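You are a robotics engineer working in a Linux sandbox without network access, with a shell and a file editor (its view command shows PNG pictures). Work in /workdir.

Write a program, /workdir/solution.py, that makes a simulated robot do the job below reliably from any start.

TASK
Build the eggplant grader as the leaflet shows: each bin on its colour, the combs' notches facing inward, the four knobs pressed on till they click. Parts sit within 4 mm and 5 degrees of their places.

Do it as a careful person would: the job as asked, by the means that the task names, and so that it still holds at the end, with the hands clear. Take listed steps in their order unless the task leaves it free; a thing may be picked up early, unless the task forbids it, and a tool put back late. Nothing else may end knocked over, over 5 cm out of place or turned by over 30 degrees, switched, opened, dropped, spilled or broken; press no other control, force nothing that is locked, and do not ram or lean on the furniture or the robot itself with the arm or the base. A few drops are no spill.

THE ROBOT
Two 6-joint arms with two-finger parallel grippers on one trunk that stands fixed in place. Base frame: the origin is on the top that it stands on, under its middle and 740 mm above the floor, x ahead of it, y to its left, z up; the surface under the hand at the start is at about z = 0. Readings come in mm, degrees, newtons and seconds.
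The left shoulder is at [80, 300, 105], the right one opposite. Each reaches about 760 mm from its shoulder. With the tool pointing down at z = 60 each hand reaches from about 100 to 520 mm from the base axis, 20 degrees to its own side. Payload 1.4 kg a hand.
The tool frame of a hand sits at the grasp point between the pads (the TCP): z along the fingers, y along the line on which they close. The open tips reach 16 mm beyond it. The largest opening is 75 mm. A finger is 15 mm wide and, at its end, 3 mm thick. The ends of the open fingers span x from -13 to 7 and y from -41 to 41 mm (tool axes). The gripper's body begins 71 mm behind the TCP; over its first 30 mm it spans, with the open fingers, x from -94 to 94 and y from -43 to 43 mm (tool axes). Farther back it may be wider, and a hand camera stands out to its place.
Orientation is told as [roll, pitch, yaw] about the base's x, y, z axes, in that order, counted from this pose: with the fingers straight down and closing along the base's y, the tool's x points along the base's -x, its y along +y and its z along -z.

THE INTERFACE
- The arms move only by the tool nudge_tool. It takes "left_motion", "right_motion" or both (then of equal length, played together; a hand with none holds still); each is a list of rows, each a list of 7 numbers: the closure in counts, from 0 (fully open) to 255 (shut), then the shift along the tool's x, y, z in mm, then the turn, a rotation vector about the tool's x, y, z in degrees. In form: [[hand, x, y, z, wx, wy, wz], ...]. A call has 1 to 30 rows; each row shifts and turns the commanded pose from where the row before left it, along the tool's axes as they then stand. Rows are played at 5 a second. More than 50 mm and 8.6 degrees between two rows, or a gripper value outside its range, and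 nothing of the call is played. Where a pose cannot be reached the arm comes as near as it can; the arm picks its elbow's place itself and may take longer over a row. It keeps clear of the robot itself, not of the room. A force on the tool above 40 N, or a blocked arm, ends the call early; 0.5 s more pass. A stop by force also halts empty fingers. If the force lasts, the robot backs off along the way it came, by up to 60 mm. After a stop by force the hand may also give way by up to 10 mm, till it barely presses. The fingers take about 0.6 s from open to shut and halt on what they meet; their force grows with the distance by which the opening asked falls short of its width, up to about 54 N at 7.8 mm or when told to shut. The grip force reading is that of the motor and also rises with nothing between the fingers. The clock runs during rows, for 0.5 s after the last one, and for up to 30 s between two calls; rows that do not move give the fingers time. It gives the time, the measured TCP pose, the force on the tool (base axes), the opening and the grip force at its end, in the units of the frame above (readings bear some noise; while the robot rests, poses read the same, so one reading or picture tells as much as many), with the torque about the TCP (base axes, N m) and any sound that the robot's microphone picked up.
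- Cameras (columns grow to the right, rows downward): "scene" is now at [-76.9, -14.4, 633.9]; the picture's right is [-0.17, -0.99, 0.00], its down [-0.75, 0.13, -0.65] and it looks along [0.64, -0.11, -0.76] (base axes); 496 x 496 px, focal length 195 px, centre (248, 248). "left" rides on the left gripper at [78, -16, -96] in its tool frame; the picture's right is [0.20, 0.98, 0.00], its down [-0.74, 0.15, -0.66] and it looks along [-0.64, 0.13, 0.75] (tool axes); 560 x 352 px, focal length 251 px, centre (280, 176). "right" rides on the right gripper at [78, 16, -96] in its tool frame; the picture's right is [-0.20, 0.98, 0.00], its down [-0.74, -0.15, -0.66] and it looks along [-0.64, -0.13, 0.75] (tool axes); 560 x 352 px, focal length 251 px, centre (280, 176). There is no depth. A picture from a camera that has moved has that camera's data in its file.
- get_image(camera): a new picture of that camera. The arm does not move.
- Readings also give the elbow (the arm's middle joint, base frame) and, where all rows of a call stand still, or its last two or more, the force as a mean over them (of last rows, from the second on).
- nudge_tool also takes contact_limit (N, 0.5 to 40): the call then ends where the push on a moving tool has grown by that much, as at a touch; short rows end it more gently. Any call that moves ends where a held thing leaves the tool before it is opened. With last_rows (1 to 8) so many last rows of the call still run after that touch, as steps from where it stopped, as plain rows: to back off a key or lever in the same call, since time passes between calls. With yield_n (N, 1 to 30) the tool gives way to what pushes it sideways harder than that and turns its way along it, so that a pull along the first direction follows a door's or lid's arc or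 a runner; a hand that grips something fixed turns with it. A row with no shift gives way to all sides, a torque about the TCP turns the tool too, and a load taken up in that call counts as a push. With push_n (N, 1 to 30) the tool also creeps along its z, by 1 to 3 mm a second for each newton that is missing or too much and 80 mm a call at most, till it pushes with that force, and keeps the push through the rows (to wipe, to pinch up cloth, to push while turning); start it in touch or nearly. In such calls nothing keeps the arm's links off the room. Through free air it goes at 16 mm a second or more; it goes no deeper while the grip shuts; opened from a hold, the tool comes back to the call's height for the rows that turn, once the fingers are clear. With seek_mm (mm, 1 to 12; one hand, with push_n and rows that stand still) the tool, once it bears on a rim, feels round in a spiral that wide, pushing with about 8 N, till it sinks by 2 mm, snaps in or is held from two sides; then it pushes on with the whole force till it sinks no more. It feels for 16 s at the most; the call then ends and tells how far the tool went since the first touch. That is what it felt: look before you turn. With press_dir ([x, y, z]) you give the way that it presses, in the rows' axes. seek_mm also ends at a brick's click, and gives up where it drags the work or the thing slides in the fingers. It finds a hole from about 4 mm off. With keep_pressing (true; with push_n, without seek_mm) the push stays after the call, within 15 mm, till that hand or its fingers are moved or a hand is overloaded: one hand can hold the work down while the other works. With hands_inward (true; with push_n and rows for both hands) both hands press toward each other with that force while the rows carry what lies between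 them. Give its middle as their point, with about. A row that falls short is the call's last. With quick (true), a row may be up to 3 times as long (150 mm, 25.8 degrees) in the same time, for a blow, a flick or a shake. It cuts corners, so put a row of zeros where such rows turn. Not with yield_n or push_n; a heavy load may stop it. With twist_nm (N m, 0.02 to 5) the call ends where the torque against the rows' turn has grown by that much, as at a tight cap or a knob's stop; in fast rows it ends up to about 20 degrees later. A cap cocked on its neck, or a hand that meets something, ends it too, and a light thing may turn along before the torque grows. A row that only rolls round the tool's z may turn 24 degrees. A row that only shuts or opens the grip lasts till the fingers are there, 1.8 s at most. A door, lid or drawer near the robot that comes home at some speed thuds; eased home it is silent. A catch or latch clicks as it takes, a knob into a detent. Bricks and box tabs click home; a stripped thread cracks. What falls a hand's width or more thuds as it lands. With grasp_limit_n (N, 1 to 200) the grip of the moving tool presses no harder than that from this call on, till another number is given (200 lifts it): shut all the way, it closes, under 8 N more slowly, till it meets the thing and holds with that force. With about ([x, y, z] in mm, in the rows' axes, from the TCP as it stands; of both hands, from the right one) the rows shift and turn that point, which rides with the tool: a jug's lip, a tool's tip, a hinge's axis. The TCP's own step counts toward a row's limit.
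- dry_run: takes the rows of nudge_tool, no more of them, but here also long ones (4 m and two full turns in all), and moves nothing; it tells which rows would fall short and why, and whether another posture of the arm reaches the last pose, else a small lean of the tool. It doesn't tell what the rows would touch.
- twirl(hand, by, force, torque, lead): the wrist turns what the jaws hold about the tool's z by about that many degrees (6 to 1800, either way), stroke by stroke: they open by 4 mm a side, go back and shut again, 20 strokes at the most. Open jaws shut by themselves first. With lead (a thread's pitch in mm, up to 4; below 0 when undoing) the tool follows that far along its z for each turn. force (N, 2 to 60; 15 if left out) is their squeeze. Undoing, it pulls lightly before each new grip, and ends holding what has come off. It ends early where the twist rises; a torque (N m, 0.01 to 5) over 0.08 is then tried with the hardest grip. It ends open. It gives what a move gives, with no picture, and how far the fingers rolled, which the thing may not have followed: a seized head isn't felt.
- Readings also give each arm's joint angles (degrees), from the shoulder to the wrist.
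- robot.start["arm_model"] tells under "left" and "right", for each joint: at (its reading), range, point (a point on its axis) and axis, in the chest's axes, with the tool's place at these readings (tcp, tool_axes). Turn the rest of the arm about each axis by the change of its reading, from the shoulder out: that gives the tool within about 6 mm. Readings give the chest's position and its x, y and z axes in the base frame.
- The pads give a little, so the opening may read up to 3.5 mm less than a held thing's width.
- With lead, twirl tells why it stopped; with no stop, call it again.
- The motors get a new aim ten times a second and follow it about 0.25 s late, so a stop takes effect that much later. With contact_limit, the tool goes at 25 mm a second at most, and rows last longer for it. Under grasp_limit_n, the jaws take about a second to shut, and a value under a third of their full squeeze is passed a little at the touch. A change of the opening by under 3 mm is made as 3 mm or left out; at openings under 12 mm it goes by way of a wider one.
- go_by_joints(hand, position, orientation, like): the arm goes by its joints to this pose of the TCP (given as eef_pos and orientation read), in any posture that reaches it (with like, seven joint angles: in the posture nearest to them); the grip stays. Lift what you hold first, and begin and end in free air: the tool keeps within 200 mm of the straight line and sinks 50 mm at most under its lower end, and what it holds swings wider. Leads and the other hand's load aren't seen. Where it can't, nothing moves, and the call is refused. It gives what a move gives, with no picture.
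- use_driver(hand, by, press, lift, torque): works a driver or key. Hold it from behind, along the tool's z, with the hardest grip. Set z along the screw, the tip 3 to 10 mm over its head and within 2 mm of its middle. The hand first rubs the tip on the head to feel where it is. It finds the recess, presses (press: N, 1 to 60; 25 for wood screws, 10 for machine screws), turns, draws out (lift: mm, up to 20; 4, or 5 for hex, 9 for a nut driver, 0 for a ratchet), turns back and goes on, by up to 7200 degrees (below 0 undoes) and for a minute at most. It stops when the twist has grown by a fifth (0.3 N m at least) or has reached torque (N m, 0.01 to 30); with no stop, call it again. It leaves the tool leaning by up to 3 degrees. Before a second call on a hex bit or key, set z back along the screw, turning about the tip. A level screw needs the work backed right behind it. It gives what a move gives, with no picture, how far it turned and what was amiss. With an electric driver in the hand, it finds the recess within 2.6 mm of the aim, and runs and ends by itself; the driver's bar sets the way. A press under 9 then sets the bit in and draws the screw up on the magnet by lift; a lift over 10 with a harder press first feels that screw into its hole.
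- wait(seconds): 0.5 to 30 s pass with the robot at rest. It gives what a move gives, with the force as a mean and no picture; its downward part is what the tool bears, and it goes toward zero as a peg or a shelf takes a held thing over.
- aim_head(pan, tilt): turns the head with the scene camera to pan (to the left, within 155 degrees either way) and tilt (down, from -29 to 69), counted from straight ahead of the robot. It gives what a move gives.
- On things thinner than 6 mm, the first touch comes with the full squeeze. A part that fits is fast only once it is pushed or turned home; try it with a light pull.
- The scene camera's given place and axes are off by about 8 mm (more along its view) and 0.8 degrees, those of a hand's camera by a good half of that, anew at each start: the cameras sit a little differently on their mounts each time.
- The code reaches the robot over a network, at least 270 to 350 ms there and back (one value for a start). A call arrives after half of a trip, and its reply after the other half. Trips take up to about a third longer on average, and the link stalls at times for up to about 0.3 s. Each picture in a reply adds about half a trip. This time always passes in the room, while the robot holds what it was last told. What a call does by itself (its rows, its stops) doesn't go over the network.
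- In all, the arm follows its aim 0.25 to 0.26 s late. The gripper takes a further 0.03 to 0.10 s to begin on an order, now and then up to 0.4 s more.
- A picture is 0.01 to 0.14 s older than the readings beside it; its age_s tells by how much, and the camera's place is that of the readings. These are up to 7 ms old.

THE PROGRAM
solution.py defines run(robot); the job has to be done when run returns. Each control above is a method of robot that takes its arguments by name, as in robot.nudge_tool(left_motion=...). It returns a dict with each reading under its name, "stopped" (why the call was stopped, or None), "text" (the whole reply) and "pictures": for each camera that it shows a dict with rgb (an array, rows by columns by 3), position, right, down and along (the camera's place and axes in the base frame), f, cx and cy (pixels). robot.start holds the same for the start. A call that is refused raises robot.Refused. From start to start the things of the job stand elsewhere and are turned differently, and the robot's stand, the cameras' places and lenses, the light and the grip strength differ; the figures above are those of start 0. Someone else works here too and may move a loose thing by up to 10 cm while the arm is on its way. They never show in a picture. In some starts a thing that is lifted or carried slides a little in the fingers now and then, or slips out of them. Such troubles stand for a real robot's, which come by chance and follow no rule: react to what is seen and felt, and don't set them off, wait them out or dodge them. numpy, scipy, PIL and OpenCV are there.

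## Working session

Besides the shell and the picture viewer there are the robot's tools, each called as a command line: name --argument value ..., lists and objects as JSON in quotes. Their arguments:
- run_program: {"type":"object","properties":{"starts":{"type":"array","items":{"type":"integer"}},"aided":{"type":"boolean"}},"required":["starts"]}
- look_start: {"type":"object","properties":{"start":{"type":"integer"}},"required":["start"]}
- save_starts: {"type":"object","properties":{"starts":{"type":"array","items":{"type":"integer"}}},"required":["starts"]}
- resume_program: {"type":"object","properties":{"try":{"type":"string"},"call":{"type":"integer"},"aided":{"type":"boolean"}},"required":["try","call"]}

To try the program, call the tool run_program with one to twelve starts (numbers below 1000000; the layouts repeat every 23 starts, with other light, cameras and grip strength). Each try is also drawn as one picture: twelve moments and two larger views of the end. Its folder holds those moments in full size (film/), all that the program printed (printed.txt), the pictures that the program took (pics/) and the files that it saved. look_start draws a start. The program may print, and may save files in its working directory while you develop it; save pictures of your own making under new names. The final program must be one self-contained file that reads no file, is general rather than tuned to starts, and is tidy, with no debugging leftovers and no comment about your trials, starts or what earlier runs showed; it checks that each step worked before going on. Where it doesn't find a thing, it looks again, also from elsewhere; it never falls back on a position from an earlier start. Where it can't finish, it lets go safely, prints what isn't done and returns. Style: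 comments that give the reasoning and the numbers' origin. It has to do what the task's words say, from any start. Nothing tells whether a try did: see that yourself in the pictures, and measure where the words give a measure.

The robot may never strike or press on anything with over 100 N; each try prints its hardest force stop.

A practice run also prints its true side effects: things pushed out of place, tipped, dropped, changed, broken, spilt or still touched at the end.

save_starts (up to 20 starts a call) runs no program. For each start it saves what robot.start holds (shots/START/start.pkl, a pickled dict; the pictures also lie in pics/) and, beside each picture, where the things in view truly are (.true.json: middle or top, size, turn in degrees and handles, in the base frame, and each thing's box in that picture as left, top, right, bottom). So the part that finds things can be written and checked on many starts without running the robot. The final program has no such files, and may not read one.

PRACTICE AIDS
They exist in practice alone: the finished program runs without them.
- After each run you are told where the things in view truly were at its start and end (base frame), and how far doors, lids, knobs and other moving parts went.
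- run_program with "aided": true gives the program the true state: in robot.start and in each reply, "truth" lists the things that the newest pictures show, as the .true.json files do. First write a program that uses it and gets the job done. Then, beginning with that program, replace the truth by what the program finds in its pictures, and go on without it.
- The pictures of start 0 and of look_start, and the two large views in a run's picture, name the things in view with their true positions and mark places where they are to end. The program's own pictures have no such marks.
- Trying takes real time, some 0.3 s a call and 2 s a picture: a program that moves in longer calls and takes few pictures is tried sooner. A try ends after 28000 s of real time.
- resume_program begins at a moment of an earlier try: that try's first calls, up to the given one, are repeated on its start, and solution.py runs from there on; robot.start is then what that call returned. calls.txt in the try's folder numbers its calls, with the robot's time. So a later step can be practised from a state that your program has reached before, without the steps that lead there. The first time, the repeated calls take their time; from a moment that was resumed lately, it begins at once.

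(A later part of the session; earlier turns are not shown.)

```bash
cd /workdir && ls dev && cat dev/p85_fitter.py
```

```text
A3.pkl
closer031.pkl
closer036.pkl
debug.py
dims.py
draw.py
drops27.pkl
ed.py
ends.py
guard.pkl
load.py
p10_kin.py
p20_shapes.py
p25_parts.py
p30_vision.py
p40_belief.py
p50_arm.py
p60_world.py
p62_fallen.py
p65_grips.py
p70_plan.py
p80_survey.py
p85_fitter.py
p90_job.py
rec.txt
replay.py
see.py
sim.py
t_base.py
t_base2.py
t_closer.py
t_col.py
t_conf.py
t_dith.py
t_drops.py
t_dv.py
t_end.py
t_err.py
t_err2.py
t_err3.py
t_err4.py
t_evo.py
t_ext.py
t_feel.py
t_feel2.py
t_find.py
t_find2.py
t_fine.py
t_finger.py
t_flat.py
t_flip.py
t_grip.py
t_guard.py
t_guard2.py
t_guard3.py
t_hold.py
t_hole.py
t_hov.py
t_hov2.py
t_jam.py
t_judge.py
t_judge2.py
t_k.py
t_keep.py
t_kin0.py
t_kin1.py
t_knob.py
t_lay.py
t_lead.py
t_lead2.py
t_lead3.py
t_leaf.py
t_leaf2.py
t_loc.py
t_loc2.py
t_moved.py
t_noway.py
t_parts.py
t_parts2.py
t_parts3.py
t_parts4.py
t_parts5.py
t_plan.py
t_rack.py
t_rect.py
t_rep.py
t_rib.py
t_rodprof.py
t_rodtab.py
t_room.py
t_route.py
t_show.py
t_sim.py
t_slide.py
< truncated lines 167-235 >
...(2 if -1 in votes[seat] else 1)

        votes = {seat: (votes or {}).get(seat, []) for seat in seats if not seat.clicks}
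        self.world.at_work = [seat.parent.root() for seat in seats[:1]]
        doubters = {seat: [] for seat in votes}    # pictures from the same side err alike
        for seat in list(votes) * 3:
            middle = apply(seat.pose(), seat.part.shape.hull()).mean(0)
            eye = undecided(seat) and self.scout.look_at(middle, seat.part, doubters[seat][-1:])
            for other in filter(undecided, votes) if eye else ():
                votes[other].append(self.world.verdict(eye, other.part, other))
                doubters[other] += [eye.camera()[:3, 3]] * (votes[other][-1] < 0)
        for seat in votes:
            if sum(votes[seat]) < 0:
                print(f"the {seat.part.name} is not in its place")
                seat.part.forget()
                seat.part = None
            else:
                seat.part.missed = False

    def free_hands(self):
        """Put down on the table what a hand still holds, or note that it is gone."""
        for arm in self.world.arms:
            part = arm.held
            if part and arm.gripping():
                arm.lift = part.grips.weight
                arm.go(self.planner.way_out(arm, arm.pose(), 25), step=5, free=False)
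                spot = self.planner.put_down_spot(arm)
                if not spot:
                    raise Mishap(f"no room to put the {part.name} down")
                self.put(part, arm, spot)
                part.forget()                      # it may not be the way up that it is believed to be
            elif part:
                part.forget()
                arm.held, arm.lift = None, 0.0
                arm.open_to(part.grips.wide)
                arm.go(self.planner.way_out(arm, arm.pose(), 25), free=False)

    def lower_and_let_go(self, arm):
        """The last resort for a held part: straight down till it touches something."""
        part = arm.held
        height = apply(part.pose(), part.shape.hull())[:, 2].min()
        arm.go(raised(arm.pose(), -height), step=5, free=False, contact_limit=6)
        arm.held, arm.lift = None, 0.0
        arm.open_to(part.grips.wide)
        arm.go(backed(arm.pose()), step=6, free=False)

    def pick(self, part, move):
        """Take a part and lift it.  False if it turned out to lie elsewhere."""
        world, scout, arm, grips = self.world, self.scout, move.arm, part.grips
        world.at_work = [part]
        scout.rest(world.other(arm))
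        arm.open_to(grips.wide)
        planned = part.pose()
        scout.travel(arm, arm.solve(backed(planned @ move.grasp)))
        for back in (22, 8):
            world.look(arm)
            shift, angle = gap(part.pose(), planned)
            if back > 8 and 0 < part.seen < 0.62 and not (part.parent or part.fallen):
                part.forget()                      # moved along its length, it still shows half of its edges
            if not part.found() or part.missed or shift > 12 or angle > 6 and part.period > 1:
                arm.go(backed(planned @ move.grasp), step=6, free=False)
                return False
            there = arm.go(backed(part.pose() @ move.grasp, back), step=6)
            if not there:
                break
        if not there or arm.settle(part.pose() @ move.grasp, 1.0) > 4:
            arm.go(backed(arm.pose()), step=6, free=False)
            raise Mishap(f"the hand does not get to the {part.name}")
        arm.open_to(0)
        if not max(grips.width - 5, 0.8) < arm.width < grips.width + 2:
            arm.open_to(grips.wide)
            part.forget()
            arm.go(backed(arm.pose()), step=6)
            raise Mishap(f"the fingers missed the {part.name}")
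        self._take_hold(arm, part, move)
        arm.lift = grips.weight
        arm.go(self.planner.way_out(arm, arm.pose(), 30), step=6, free=False)
        world.look(arm)
        return True

    def _take_hold(self, arm, part, move):
        """Believe that the part goes with the hand, squared up between the pads."""
        part.attach(arm, inv(move.alike))
        arm.held, arm.held_width, grasp, part.fallen = part, arm.width, move.alike @ move.grasp, False
        part.loosen([0.5, 3, 0.5, 2, 0.7, 2])

        def off(x):
            T = part.relative(x) @ grasp
            return np.r_[apply(T, PINCH * UP)[1] / 0.3, T[[0, 2], 1] / np.radians(0.7)]

        self.world.belief.require(off, part.block)

    def _tool_for(self, part, seat, miss):
        return seat.missed_by(miss) @ inv(part.relative())

    def _post_watcher(self, arm, part, seat, unlike=()):
        """Bring the other hand's camera to where it best shows what the arm's own cannot.  False if that fails."""
        def joints_for(T):
            return np.where(np.isnan(arm.solve(T)), arm.joints(), arm.solve(T))

        watcher, sunk = self.world.other(arm), seat.stages()[0].sunk
        home = self._tool_for(part, seat, 0 * sunk)
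        busy = [arm.balls()]
        for T in (home, backed(home)):
            with arm.imagined_at(joints_for(T)):
                busy.append(arm.balls())
        ends = apply(seat.pose(), seat.points()) + (seat.depth if len(seat.ends) == 1 else 0) * UP
        size = np.ptp(ends, axis=0).max()
        watcher.open_to(15)
        with arm.imagined_at(joints_for(self._tool_for(part, seat, sunk + 3 * UP))):
            views = self.planner.best_views(watcher, [ends.mean(0), ends[0], ends[-1]], (135 + 0.2 * size, 260 + 0.4 * size),
                                            part, seat.ends, arm, unlike, others=np.concatenate(busy))
        return self.scout.visit(watcher, views)

    def put(self, part, arm, seat):
        world, clicks = self.world, self.world.clicks
        for _ in range(2):
            eyes = self._approach(part, arm, seat)
            if self._insert(part, arm, seat, eyes[0]) and self._seat(part, arm, seat):
                break
            if seat.on_pins and len(seat.ends) == 2:
                self._level(part, arm, seat, eyes)
            arm.go(self.planner.way_out(arm, arm.pose(), seat.depth + 15), step=5, free=False)
            part.loosen(2 * SLIP)
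        else:
            raise Mishap(f"the {part.name} does not go into its place")
        if seat.clicks and world.clicks == clicks:
            # A push takes the command some 100 mm beyond the hand, and the robot refuses that near its other arm.
            with suppress(Mishap):
                self.scout.rest(world.other(arm))
            eyes = [arm]
            self._press(part, arm, seat)
        self._let_go(part, arm, seat)
        for eye in eyes[::-1]:
            world.look(eye)
        votes = [world.verdict(eye, part, seat) for eye in eyes if seat.parent and not seat.clicks]
        arm.go(self.planner.way_out(arm, arm.pose(), 0), free=False)
        seat.part = part
        if seat.parent:
            self.inspect([seat], {seat: votes})

    def _carry(self, part, arm, seat):
        """Take the part to the free air above its seat, and after it if someone moves the base meanwhile."""
        world, base = self.world, seat.parent and seat.parent.root()
        for _ in range(4):
            lost = base and base.missed
            if lost:
                self.scout.find_again(base)
            world.at_work, planned = [part] + seat.takers(), seat.pose()
            if joint_room(arm.solve(self._tool_for(part, seat, np.zeros((1, 3))))) < -3:
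                break
            above = self._tool_for(part, seat, seat.stages()[0].hover[:1] * [0, 0, 1])
            self.scout.travel(arm, arm.solve(self.planner.way_out(arm, above, 16)))
            world.look(arm)
            # A base just found from a good view outweighs this one.  A bin's foot has some 8 mm to the rails.
            if (lost or not base or not base.missed) and gap(seat.pose(), planned)[0] < 8:
                return
        raise Mishap(f"the {part.name} does not get over its place")

    def _approach(self, part, arm, seat):
        """Bring the part close over its seat.  Gives the cameras that watch it, the better one first."""
        self._carry(part, arm, seat)
        world, eyes = self.world, [arm]
        if not seat.roomy and self._post_watcher(arm, part, seat):
            eyes.insert(0, world.other(arm))
            blur = self.planner.blur(eyes[0], part, seat.ends)[:, 0, 0]
            seat.ends = [seat.ends[k] for k in np.argsort(blur)]      # the end that shows better goes in first
            world.look(eyes[0])
        arm.go(self._tool_for(part, seat, seat.stages()[0].hover + 6 * UP), step=5)
        for eye in eyes[::-1]:
            world.look(eye)
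        return eyes

    def _insert(self, part, arm, seat, eye):
        """Get each end of the part into its opening; false if that fails.

        The wrist is too soft to slide a part about on a rim, so one that lands there is lifted and aimed anew.
        If it slides up to a stop, there is only one way to err lengthwise: the first end is too near
        that stop, or else the second is kept out because the first has not come up to it.
        """
        stages = seat.stages()
        hunts = [Hunt(stage.window) for stage in stages]
        end = steps = 0
        for _ in range(9):
            stage, aside = stages[end], np.zeros((len(seat.ends), 3))
            aside[end:, :2] = hunts[end].aim()
            aside[:, 1] += 0.55 * seat.slide * steps
            if end and seat.slide:
                arm.go(self._tool_for(part, seat, stage.hover + aside), step=2.5, free=False)
            else:
                self._hover(part, arm, seat, end, stage.hover + aside, eye)
            held_back = self._sink(part, arm, seat, end, stage.sunk + aside)
            self.world.look(eye)
            done = min(seat.ends_in(part.pose()), end if held_back else 2)
            if not seat.parent or done == len(seat.ends) and not part.missed:
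                return True
            if part.missed:
                return False
            done = min(done, len(stages) - 1)
            if done == end:
                steps = np.clip(steps + (-1 if end else 1), -3, 3)
                hunts[end].failed((seat.miss(part.pose()) - stage.hover)[end, :2])
                # One camera tells little along its line of sight, so it is moved when the misses add up.
                if hunts[end].misses % 3 == 0 and not seat.roomy and self._post_watcher(arm, part, seat, eye.camera()[:3, 3]):
                    eye, hunts[end] = self.world.other(arm), Hunt(stage.window)
                    self.world.look(eye)
            end = done
        return False

    def _sink(self, part, arm, seat, end, miss):
        """Lower one end into its opening.  True if it is felt to rest on a pin's tip, which tells its height.

        The arm gives about 1 mm to the newton, so these few millimetres press only lightly.
        """
        aim = self._tool_for(part, seat, miss)
        arm.go(aim, step=2.5, free=False)
        self._touched(part, seat)
        if not seat.on_pins or arm.pose()[2, 3] - aim[2, 3] < HELD_BACK:
            return False
        if abs(seat.miss(part.pose())[end, 2] - seat.depth) < 4.5:
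            arm.shake()
            self._rests_on_tip(part, seat, end)
        return True

    def _rests_on_tip(self, part, seat, end):
        def above_tip(x):
            return (part.pose(x) @ np.r_[seat.points()[end], 1] - seat.parent.pose(x) @ top)[2:3] / 0.6

        top = seat.relative() @ np.r_[seat.points()[end] + seat.depth * UP, 1]
        self.world.belief.require(above_tip, uses(part, seat.parent))

    def _level(self, part, arm, seat, eyes):
        """Raise the low end of a bar whose other end has stayed on its pin's tip.

        The pins' length makes that 7 degrees, about all that the hole allows: lifted so, the bar would jam and take
        the comb along.  It has turned in the fingers farther than a fit can follow, so each end is tried as the high one.
        """
        def high_at(end):
            part.loosen(4 * PIVOT)
            self._rests_on_tip(part, seat, end)
            return np.mean([self.world.measure(eye, [part, seat.parent])([part])[1] for eye in eyes])

        for eye in eyes:
            self.world.snap(eye)
        self.world.best_of([partial(high_at, end) for end in (0, 1)], 0.3, 1.0)
        miss = seat.miss(part.pose())
        miss[:, 2] = miss[:, 2].max()
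        arm.go(self._tool_for(part, seat, miss), step=2.5, free=False)

    def _hover(self, part, arm, seat, end, miss, eye):
        """Hold one end right over its opening.  Friction stops the joints a little differently each time."""
        looked = False
        for count in range(14):
            off = (seat.miss(part.pose()) - miss)[end]
            if max(np.hypot(*off[:2] / seat.window), abs(off[2]) / 3) > 0.4 + 0.03 * count:
                arm.go(self._tool_for(part, seat, miss), step=4)
                looked = False
            elif looked or not seat.parent:
                return
            else:
                self.world.look(eye)
                looked = True

    def _touched(self, part, seat):
        part.loosen(PIVOT)
        for taker in seat.takers():
            taker.loosen(taker.give)

    def _seat(self, part, arm, seat):
        """Lower the part all the way, in the middle of its play.  False if the hand stays too high for that.

        An end on a rim would keep the part's middle up by half the depth, however it turns in the fingers.
        """
        arm.go(self._tool_for(part, seat, np.zeros((1, 3))), step=3, free=False)
        if np.abs(seat.miss(part.pose())).max() > 1.5:
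            arm.go(self._tool_for(part, seat, 2.5 * UP[None]), step=3)
        arm.lift = 0.0
        arm.go(self._tool_for(part, seat, np.zeros((1, 3))), step=3, free=False)
        if seat.miss(part.pose())[:, 2].mean() < max(0.38 * seat.depth, 3.8) or not seat.parent:
            return True
        arm.lift = part.grips.weight
        return False

    def _press(self, part, arm, seat):
        """Press ever harder till it clicks.  Friction takes a sixth, so the last step stays under the stop at 40 N."""
        clicks, home = self.world.clicks, self._tool_for(part, seat, np.zeros((1, 3)))
        for force in (16, 22, 28, 34, 39, 43):
            arm.lift = -force
            if not arm.go(home, free=False) or self.world.clicks > clicks:
                break
        arm.lift = 0.0
        arm.go(home, free=False)
        if self.world.clicks == clicks:
            raise Mishap(f"the {part.name} does not click")

    def _let_go(self, part, arm, seat):
        arm.held = None
        arm.open_to(part.grips.loose)
        self._touched(part, seat)
        part.attach(seat.parent)
        part.loosen(spread(1.0, 1.5, 2.0, 0.5))          # it settles as the fingers open
        part.rests_at(seat.relative(), seat.window[0])
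        if seat.falls:
            part.forget()
        arm.go(backed(arm.pose(), 30), step=6)
```

```bash
cd /workdir && diff old/dev_ctx15c/p85_fitter.py dev/p85_fitter.py; diff old/dev_ctx15c/p65_grips.py dev/p65_grips.py; cat dev/x_jam.py; cat dev/x_keep.py; cat build.sh
```

```text
156a157,158
>             if seat.on_pins and len(seat.ends) == 2:
>                 self._level(part, arm, seat, eyes)
249,251d250
<         def above_tip(x):
<             return (part.pose(x) @ np.r_[seat.points()[end], 1] - seat.parent.pose(x) @ top)[2:3] / 0.6
< 
255c254
<         if seat.roomy or seat.slide or arm.pose()[2, 3] - aim[2, 3] < HELD_BACK:
---
>         if not seat.on_pins or arm.pose()[2, 3] - aim[2, 3] < HELD_BACK:
257d255
<         top = seat.relative() @ np.r_[seat.points()[end] + seat.depth * UP, 1]
260c258
<             self.world.belief.require(above_tip, uses(part, seat.parent))
---
>             self._rests_on_tip(part, seat, end)
261a260,284
> 
>     def _rests_on_tip(self, part, seat, end):
>         def above_tip(x):
>             return (part.pose(x) @ np.r_[seat.points()[end], 1] - seat.parent.pose(x) @ top)[2:3] / 0.6
> 
>         top = seat.relative() @ np.r_[seat.points()[end] + seat.depth * UP, 1]
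>         self.world.belief.require(above_tip, uses(part, seat.parent))
> 
>     def _level(self, part, arm, seat, eyes):
>         """Raise the low end of a bar whose other end has stayed on its pin's tip.
> 
>         The pins' length makes that 7 degrees, about all that the hole allows: lifted so, the bar would jam and take
>         the comb along.  It has turned in the fingers farther than a fit can follow, so each end is tried as the high one.
>         """
>         def high_at(end):
>             part.loosen(4 * PIVOT)
>             self._rests_on_tip(part, seat, end)
>             return np.mean([self.world.measure(eye, [part, seat.parent])([part])[1] for eye in eyes])
> 
>         for eye in eyes:
>             self.world.snap(eye)
>         self.world.best_of([partial(high_at, end) for end in (0, 1)], 0.3, 1.0)
>         miss = seat.miss(part.pose())
>         miss[:, 2] = miss[:, 2].max()
>         arm.go(self._tool_for(part, seat, miss), step=2.5, free=False)
109a110
>         self.on_pins = not (self.roomy or slide)
CAP = 1100
RNG = np.random.default_rng(int(time.time() * 1e6) % 2 ** 31)
def truth_of(w, eye, part, seat, tag):
    t = w.robot.get_image(camera=eye.name).get('truth')
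    t = t.get('things') if isinstance(t, dict) else t
    here = seat.pose()[:2, 3]
    out = ['%s z%s tilt %s' % (x['name'][:6], x['foot_top_z'], x['tilt']) for x in t or [] if x['name'] in ('keeper bar', 'short comb', 'tall comb') and np.linalg.norm(np.array(x['centre'][:2]) - here) < 60]
    log('JAM', tag, out, 'belief z', seat.miss(part.pose())[:, 2])
_put = Fitter.put
_best_of = World.best_of
def jam_put(self, part, arm, seat):
    w = self.world
    if 'keeper' in part.name and seat.parent and DBG.setdefault('jams', {}).get(seat, 0) == 0:
        DBG['jams'][seat] = 1
        for k in range(3):
            eyes = self._approach(part, arm, seat)
            bad = [0, 1, int(RNG.integers(2))][k]
            off = np.zeros((2, 3)); off[bad, 0] = RNG.choice([-1, 1]) * RNG.uniform(3, 4.5)
            st = seat.stages()
            self._hover(part, arm, seat, 0, st[0].hover + off, eyes[0])
            arm.go(self._tool_for(part, seat, st[0].sunk + off), step=2.5, free=False); self._touched(part, seat)
            if bad == 1:
                w.look(eyes[0]); self._hover(part, arm, seat, 1, st[1].hover + off, eyes[0])
            else:
                for _ in range(3): arm.go(self._tool_for(part, seat, st[1].hover + off), step=4)
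            arm.go(self._tool_for(part, seat, st[1].sunk + off), step=2.5, free=False); self._touched(part, seat)
            T = seat.T; seat.T = inv(seat.parent.pose()) @ seat.missed_by(off)
            ok = self._seat(part, arm, seat); seat.T = T
            arm.lift = part.grips.weight
            truth_of(w, eyes[0], part, seat, 'bad %d seated %s F %.0f eyes %d' % (bad, ok, arm.force[2], len(eyes)))
            if not ok:
                def spy(self, attempts, *a):
                    def logged(f):
                        def g():
                            v = f(); log('JAM   share %.2f' % v, seat.miss(part.pose())[:, 2]); return v
                        return g
                    return _best_of(self, [logged(f) for f in attempts], *a)
                World.best_of = spy
                self._level(part, arm, seat, eyes)
                World.best_of = _best_of
                truth_of(w, eyes[0], part, seat, '  levelled')
            arm.go(self.planner.way_out(arm, arm.pose(), seat.depth + 15), step=5, free=False)
            part.loosen(2 * SLIP)
            truth_of(w, eyes[0], part, seat, '  lifted')
    _put(self, part, arm, seat)
Fitter.put = jam_put
def run(robot):
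    job = begin(robot)
    try:
        job.prepare()
        checkpoint(job.world)
        for knob in job.knobs: job.bring_forward(knob)
        bins = job.bin_seats()
        for seats in (bins, bins + job.comb_seats(), job.rod_seats(), job.keeper_seats()):
            job.seats.update(seats)
            for _ in range(3):
                job.fill(seats); job.fitter.inspect(seats)
                if all(seat.part for seat in seats): break
            checkpoint(job.world); log('STEP DONE')
        job.leave()
        print('DONE', job.left_over(), end=' ')
    except Exception:
        print(traceback.format_exc()[-300:]); log(traceback.format_exc())
    save_events()
    print('calls', DBG['calls'])
CAP = 800
def run(robot):
    job = begin(robot)
    try:
        job.prepare()
        checkpoint(job.world)
        for knob in job.knobs: job.bring_forward(knob)
        bins = job.bin_seats()
        for seats in (bins, bins + job.comb_seats(), job.rod_seats(), job.keeper_seats()):
            job.seats.update(seats)
            for _ in range(3):
                job.fill(seats); job.fitter.inspect(seats)
                if all(seat.part for seat in seats): break
            checkpoint(job.world); log('STEP DONE')
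        job.leave()
        print('DONE', job.left_over(), end=' ')
    except Exception:
        print(traceback.format_exc()[-300:]); log(traceback.format_exc())
    save_events()
    print('calls', DBG['calls'])
#!/bin/bash
# build.sh            -> final solution.py;  build.sh x_name -> with debug layer and that experiment's run()
cd /workdir
if [ -z "$1" ]; then cat dev/p[0-9]*.py > solution.py; else cat dev/p[0-9]*.py dev/debug.py dev/$1.py > solution.py; fi
python3 -m py_compile solution.py && wc -l solution.py
```

```bash
cd /workdir && cp old/solution_ctx15c.py solution.py && sed -n 1,75p dev/p85_fitter.py && sed -n 60,200p dev/p65_grips.py
```

```text
# ---------------------------------------------------------------------------
# Picking a part up and putting it into its seat
# ---------------------------------------------------------------------------

HELD_BACK = 3.0              # mm: a hand that stays so far above its aim has set its part on a rim


class Fitter:
    def __init__(self, world, planner, scout):
        self.world, self.planner, self.scout = world, planner, scout

    def install(self, part, seat):
        """Bring a part to its seat, or else a step nearer to it."""
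        move = None
        try:
            for thing in [taker.root() for taker in seat.takers()[:1]] + [part]:
                if thing.missed:
                    self.scout.find_again(thing)
            move = self.planner.move(part, seat)
            if not move:
                part.forget()                      # it may not even be what it was taken for
                raise Mishap(f"no way to take the {part.name} to its place")
            if self.pick(part, move):
                self.put(part, move.arm, move.seat)
        except Mishap:
            part.failures.append(move)
            raise

    def inspect(self, seats, votes=None):
        """Look the seats over till the pictures agree, and empty those whose part is not in place.

        votes: what earlier pictures told of each.  Where a click was heard, that tells it better than any.
        """
        def undecided(seat):
            return abs(sum(votes[seat])) < (2 if -1 in votes[seat] else 1)

        votes = {seat: (votes or {}).get(seat, []) for seat in seats if not seat.clicks}
        self.world.at_work = [seat.parent.root() for seat in seats[:1]]
        doubters = {seat: [] for seat in votes}    # pictures from the same side err alike
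        for seat in list(votes) * 3:
            middle = apply(seat.pose(), seat.part.shape.hull()).mean(0)
            eye = undecided(seat) and self.scout.look_at(middle, seat.part, doubters[seat][-1:])
            for other in filter(undecided, votes) if eye else ():
                votes[other].append(self.world.verdict(eye, other.part, other))
                doubters[other] += [eye.camera()[:3, 3]] * (votes[other][-1] < 0)
        for seat in votes:
            if sum(votes[seat]) < 0:
                print(f"the {seat.part.name} is not in its place")
                seat.part.forget()
                seat.part = None
            else:
                seat.part.missed = False

    def free_hands(self):
        """Put down on the table what a hand still holds, or note that it is gone."""
        for arm in self.world.arms:
            part = arm.held
            if part and arm.gripping():
                arm.lift = part.grips.weight
                arm.go(self.planner.way_out(arm, arm.pose(), 25), step=5, free=False)
                spot = self.planner.put_down_spot(arm)
                if not spot:
                    raise Mishap(f"no room to put the {part.name} down")
                self.put(part, arm, spot)
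                part.forget()                      # it may not be the way up that it is believed to be
            elif part:
                part.forget()
                arm.held, arm.lift = None, 0.0
                arm.open_to(part.grips.wide)
                arm.go(self.planner.way_out(arm, arm.pose(), 25), free=False)

    def lower_and_let_go(self, arm):
        """The last resort for a held part: straight down till it touches something."""


def comb_grips(shape, colour):
    """Below the pockets; the farther from the middle, the more its weight twists it in the fingers."""
    pinches = [from_above((0, y, COMB_TOP[colour] - 21), np.eye(3), (y / 28) ** 2) for y in range(-50, 51, 10)]
    return Grips(shape, pinches, 16.0, 34.0, COMB_TOP[colour] / 44, [np.eye(4)])


def rod_grips(shape):
    """Near the middle; with the very tips only if it lies on the table or close to another."""
    pinches = [from_above(rot("y", roll) @ (0, y, z), rot("y", roll), (y / 25) ** 2 + (roll / 45) ** 2 + z)
               for y in range(-60, 61, 15) for z, step in ((0, 10), (3.5, 40), (5, 20)) for roll in range(-40, 41, step)]
    return Grips(shape, pinches, 2 * ROD_RADIUS, 22.0, 0.6,
                 [pose(R=rot("z", end) @ rot("y", roll)) for end in (0, 180) for roll in range(-80, 81, 10)])


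def keeper_grips(shape):
    pinches = [from_above((0, y, z), np.eye(3), (y / 40) ** 2 + (z - 8.5) / 4)
               for y in range(-60, 61, 15) for z in (8.5, 10, 11.5)]
    pinches += [from_above((5, y, KEEPER_HEIGHT / 2), rot("y", 90), 3 + (y / 40) ** 2) for y in range(-60, 61, 30)]      # toppled
    return Grips(shape, pinches, 16.0, 34.0, 0.4)


def knob_grips(shape):
    """Upright; on its side, across it or by its ends; on its head."""
    pinches = [from_above(z * UP, rot("z", yaw), (z - 9) / 4) for yaw in range(0, 180, 15) for z in (9, 10.5, 12)]
    pinches += [from_above((x, 0, 9), rot("y", 90) @ rot("z", yaw), 3 + x / 2) for x in (0, 1.5, 3) for yaw in (0, 90)]
    pinches += [from_above(z * UP, rot("z", yaw) @ rot("y", 180), 3) for yaw in range(0, 180, 15) for z in (6, 8)]
    return Grips(shape, pinches, 2 * KNOB_RADIUS, 36.0, 0.0, [flat(0, 0, yaw) for yaw in range(0, 360, 15)])


# The part's ends (across, along, up; from their places) before and after one of them goes in,
# and how far off (across, along) that end may be for it.
Stage = namedtuple("Stage", "hover sunk window")


class Seat:
    """Where a part belongs: a pose in its parent's axes."""

    TOLERANCE, TILT = 3.3, 3.5   # the task's 4 mm and 5 degrees, less what the pictures may be off

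    def __init__(self, parts, parent, T, depth, ends, window=(1.0, 1.0), slide=0.0, lift=None, clicks=False):
        """parts: those that may go here; depth: how far a part sinks after it can first touch;
        ends: [(point of the part, what takes it)]; slide: how far short of its stop the first end may go in;
        lift: height at which it is in the open; clicks: whether it has to be pressed home."""
        self.parts, self.part = parts, None
        self.falls = False           # whether a part is let go before it rests
        self.parent, self.T, self.depth, self.ends, self.clicks = parent, T, depth, ends, clicks
        self.window, self.slide, self.lift = np.array(window), slide, lift or depth + 20
        self.roomy = min(window) > 2 and not slide
        self.on_pins = not (self.roomy or slide)

    def tilted(self, tilt, drop):
        """A copy of this Seat on the table, at which the part is let go tilted about its y and so many mm up."""
        seat, T = copy(self), self.T @ pose(R=rot("y", -tilt))
        seat.T, seat.falls = raised(T, drop - apply(T, self.parts[0].shape.hull())[:, 2].min()), tilt + drop > 0
        return seat

    def points(self):
        return np.array([point for point, _ in self.ends], float)

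    def takers(self):
        return list(dict.fromkeys(taker for _, taker in self.ends if taker))

    def relative(self):
        return self.T

    def pose(self):
        return self.parent.pose() @ self.relative() if self.parent else self.relative()

    def _axes(self):
        """Level axes: across, along (from the first end to the last) and up."""
        along = unit(self.pose()[:3, 1] * [1, 1, 0]) * (-1 if self.ends[0][0][1] > 0 else 1)
        return np.c_[np.cross(along, UP), along, UP]

    def miss(self, T):
        """How far from their places the ends are with the part at T."""
        return (apply(T, self.points()) - apply(self.pose(), self.points())) @ self._axes()

    def missed_by(self, miss):
        """The part's pose at which its ends are that far from their places."""
        T = self.pose()
        ends = apply(T, self.points())
        to = ends + miss @ self._axes().T
        R = turn(np.degrees(np.cross(unit(ends[-1] - ends[0]), unit(to[-1] - to[0])))) @ T[:3, :3]
        return pose(to[0] - R @ self.points()[0], R)

    def stages(self):
        """A long part goes in one end first, so that only one thing at a time has to be hit.

        Where it can, that end enters short of its stop and then slides up against it, which frees
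        the other end lengthwise; the sides then guide it down like the blades of scissors.
        """
        def at(slide, heights, lowest):
            return np.array([(0, slide, max(self.depth + height, lowest)) for height in heights[:len(self.ends)]])

        if self.roomy:
            return [Stage(at(0, (2, 2), 0.5), at(0, (-5, -5), 0.5), self.window)]
        window = self.window + [0, 10 * self.slide]
        first = Stage(at(self.slide, (2, 11), 0.5), at(self.slide, (-6, 3), -0.5), window)
        if self.slide:
            beyond = -0.8 * self.slide             # the soft wrist makes a newton or less of this
            return [first, Stage(at(beyond, (-6.5, 3), 0.5), at(beyond, (-11, -9), -0.5), window)]
        return [first, Stage(at(0, (-7, 2), 0.5), at(0, (-12, -6), -0.5), self.window)][:len(self.ends)]

    def holds(self, T):
        """Whether a part at T is in it: on a rim it would be higher by the whole depth, or tilted."""
        miss = min((self.miss(T @ turned) for turned in (np.eye(4), HALF_TURN)), key=np.linalg.norm)
        aside = miss[:, :2].mean(0, keepdims=True) if self.roomy else miss[:, :2]      # a bin may be yawed in its cell
        return (np.hypot(*(aside / self.TOLERANCE).T).max() < 1 and np.abs(miss[:, 2]).max() < max(0.6 * self.depth, 3.0)
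                and T[:3, 2] @ self.pose()[:3, 2] > np.cos(np.radians(self.TILT)))

    def ends_in(self, T):
        """How many of the ends, from the first on, have gone in with the part at T."""
        return int(np.cumprod(self.miss(T)[:, 2] < max(self.depth - 2.4, 3.0)).sum())


class RodSeat(Seat):
    """Between a pocket of the tall comb and the one across from it, wherever the combs stand."""

    # Once in, a rod has less play than pictures of it have scatter.  So it may seem off by half a pocket,
    # and lengthwise by a whole one: if it were, an end would be too high or too low.
    TOLERANCE, TILT = (6.5, 13.0), 180

    def __init__(self, rods, base, combs, number):
        # A rod is round, so it finds its pocket from some millimetres off.
        ends = [((0, -ROD_HALF, 0), combs[0]), ((0, ROD_HALF, 0), combs[1])]
        super().__init__(rods, base, None, POCKET_DEPTH, ends, (3.0, 4.0), 4.5)
        self.pockets = [(comb, (POCKET_BACK, k * POCKETS[comb.colour][number], COMB_TOP[comb.colour] - POCKET_DEPTH + ROD_RADIUS))
                        for comb, k in zip(combs, (1, -1))]

    def relative(self):
        a, b = (apply(comb.relative(), pocket) for comb, pocket in self.pockets)
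        along = unit(b - a)
        across = unit(np.cross(along, UP))
        return pose((a + b) / 2, np.c_[across, along, np.cross(across, along)])


class Hunt:
    """Where an opening may truly be, given the spots at which a part has failed to go in."""
```

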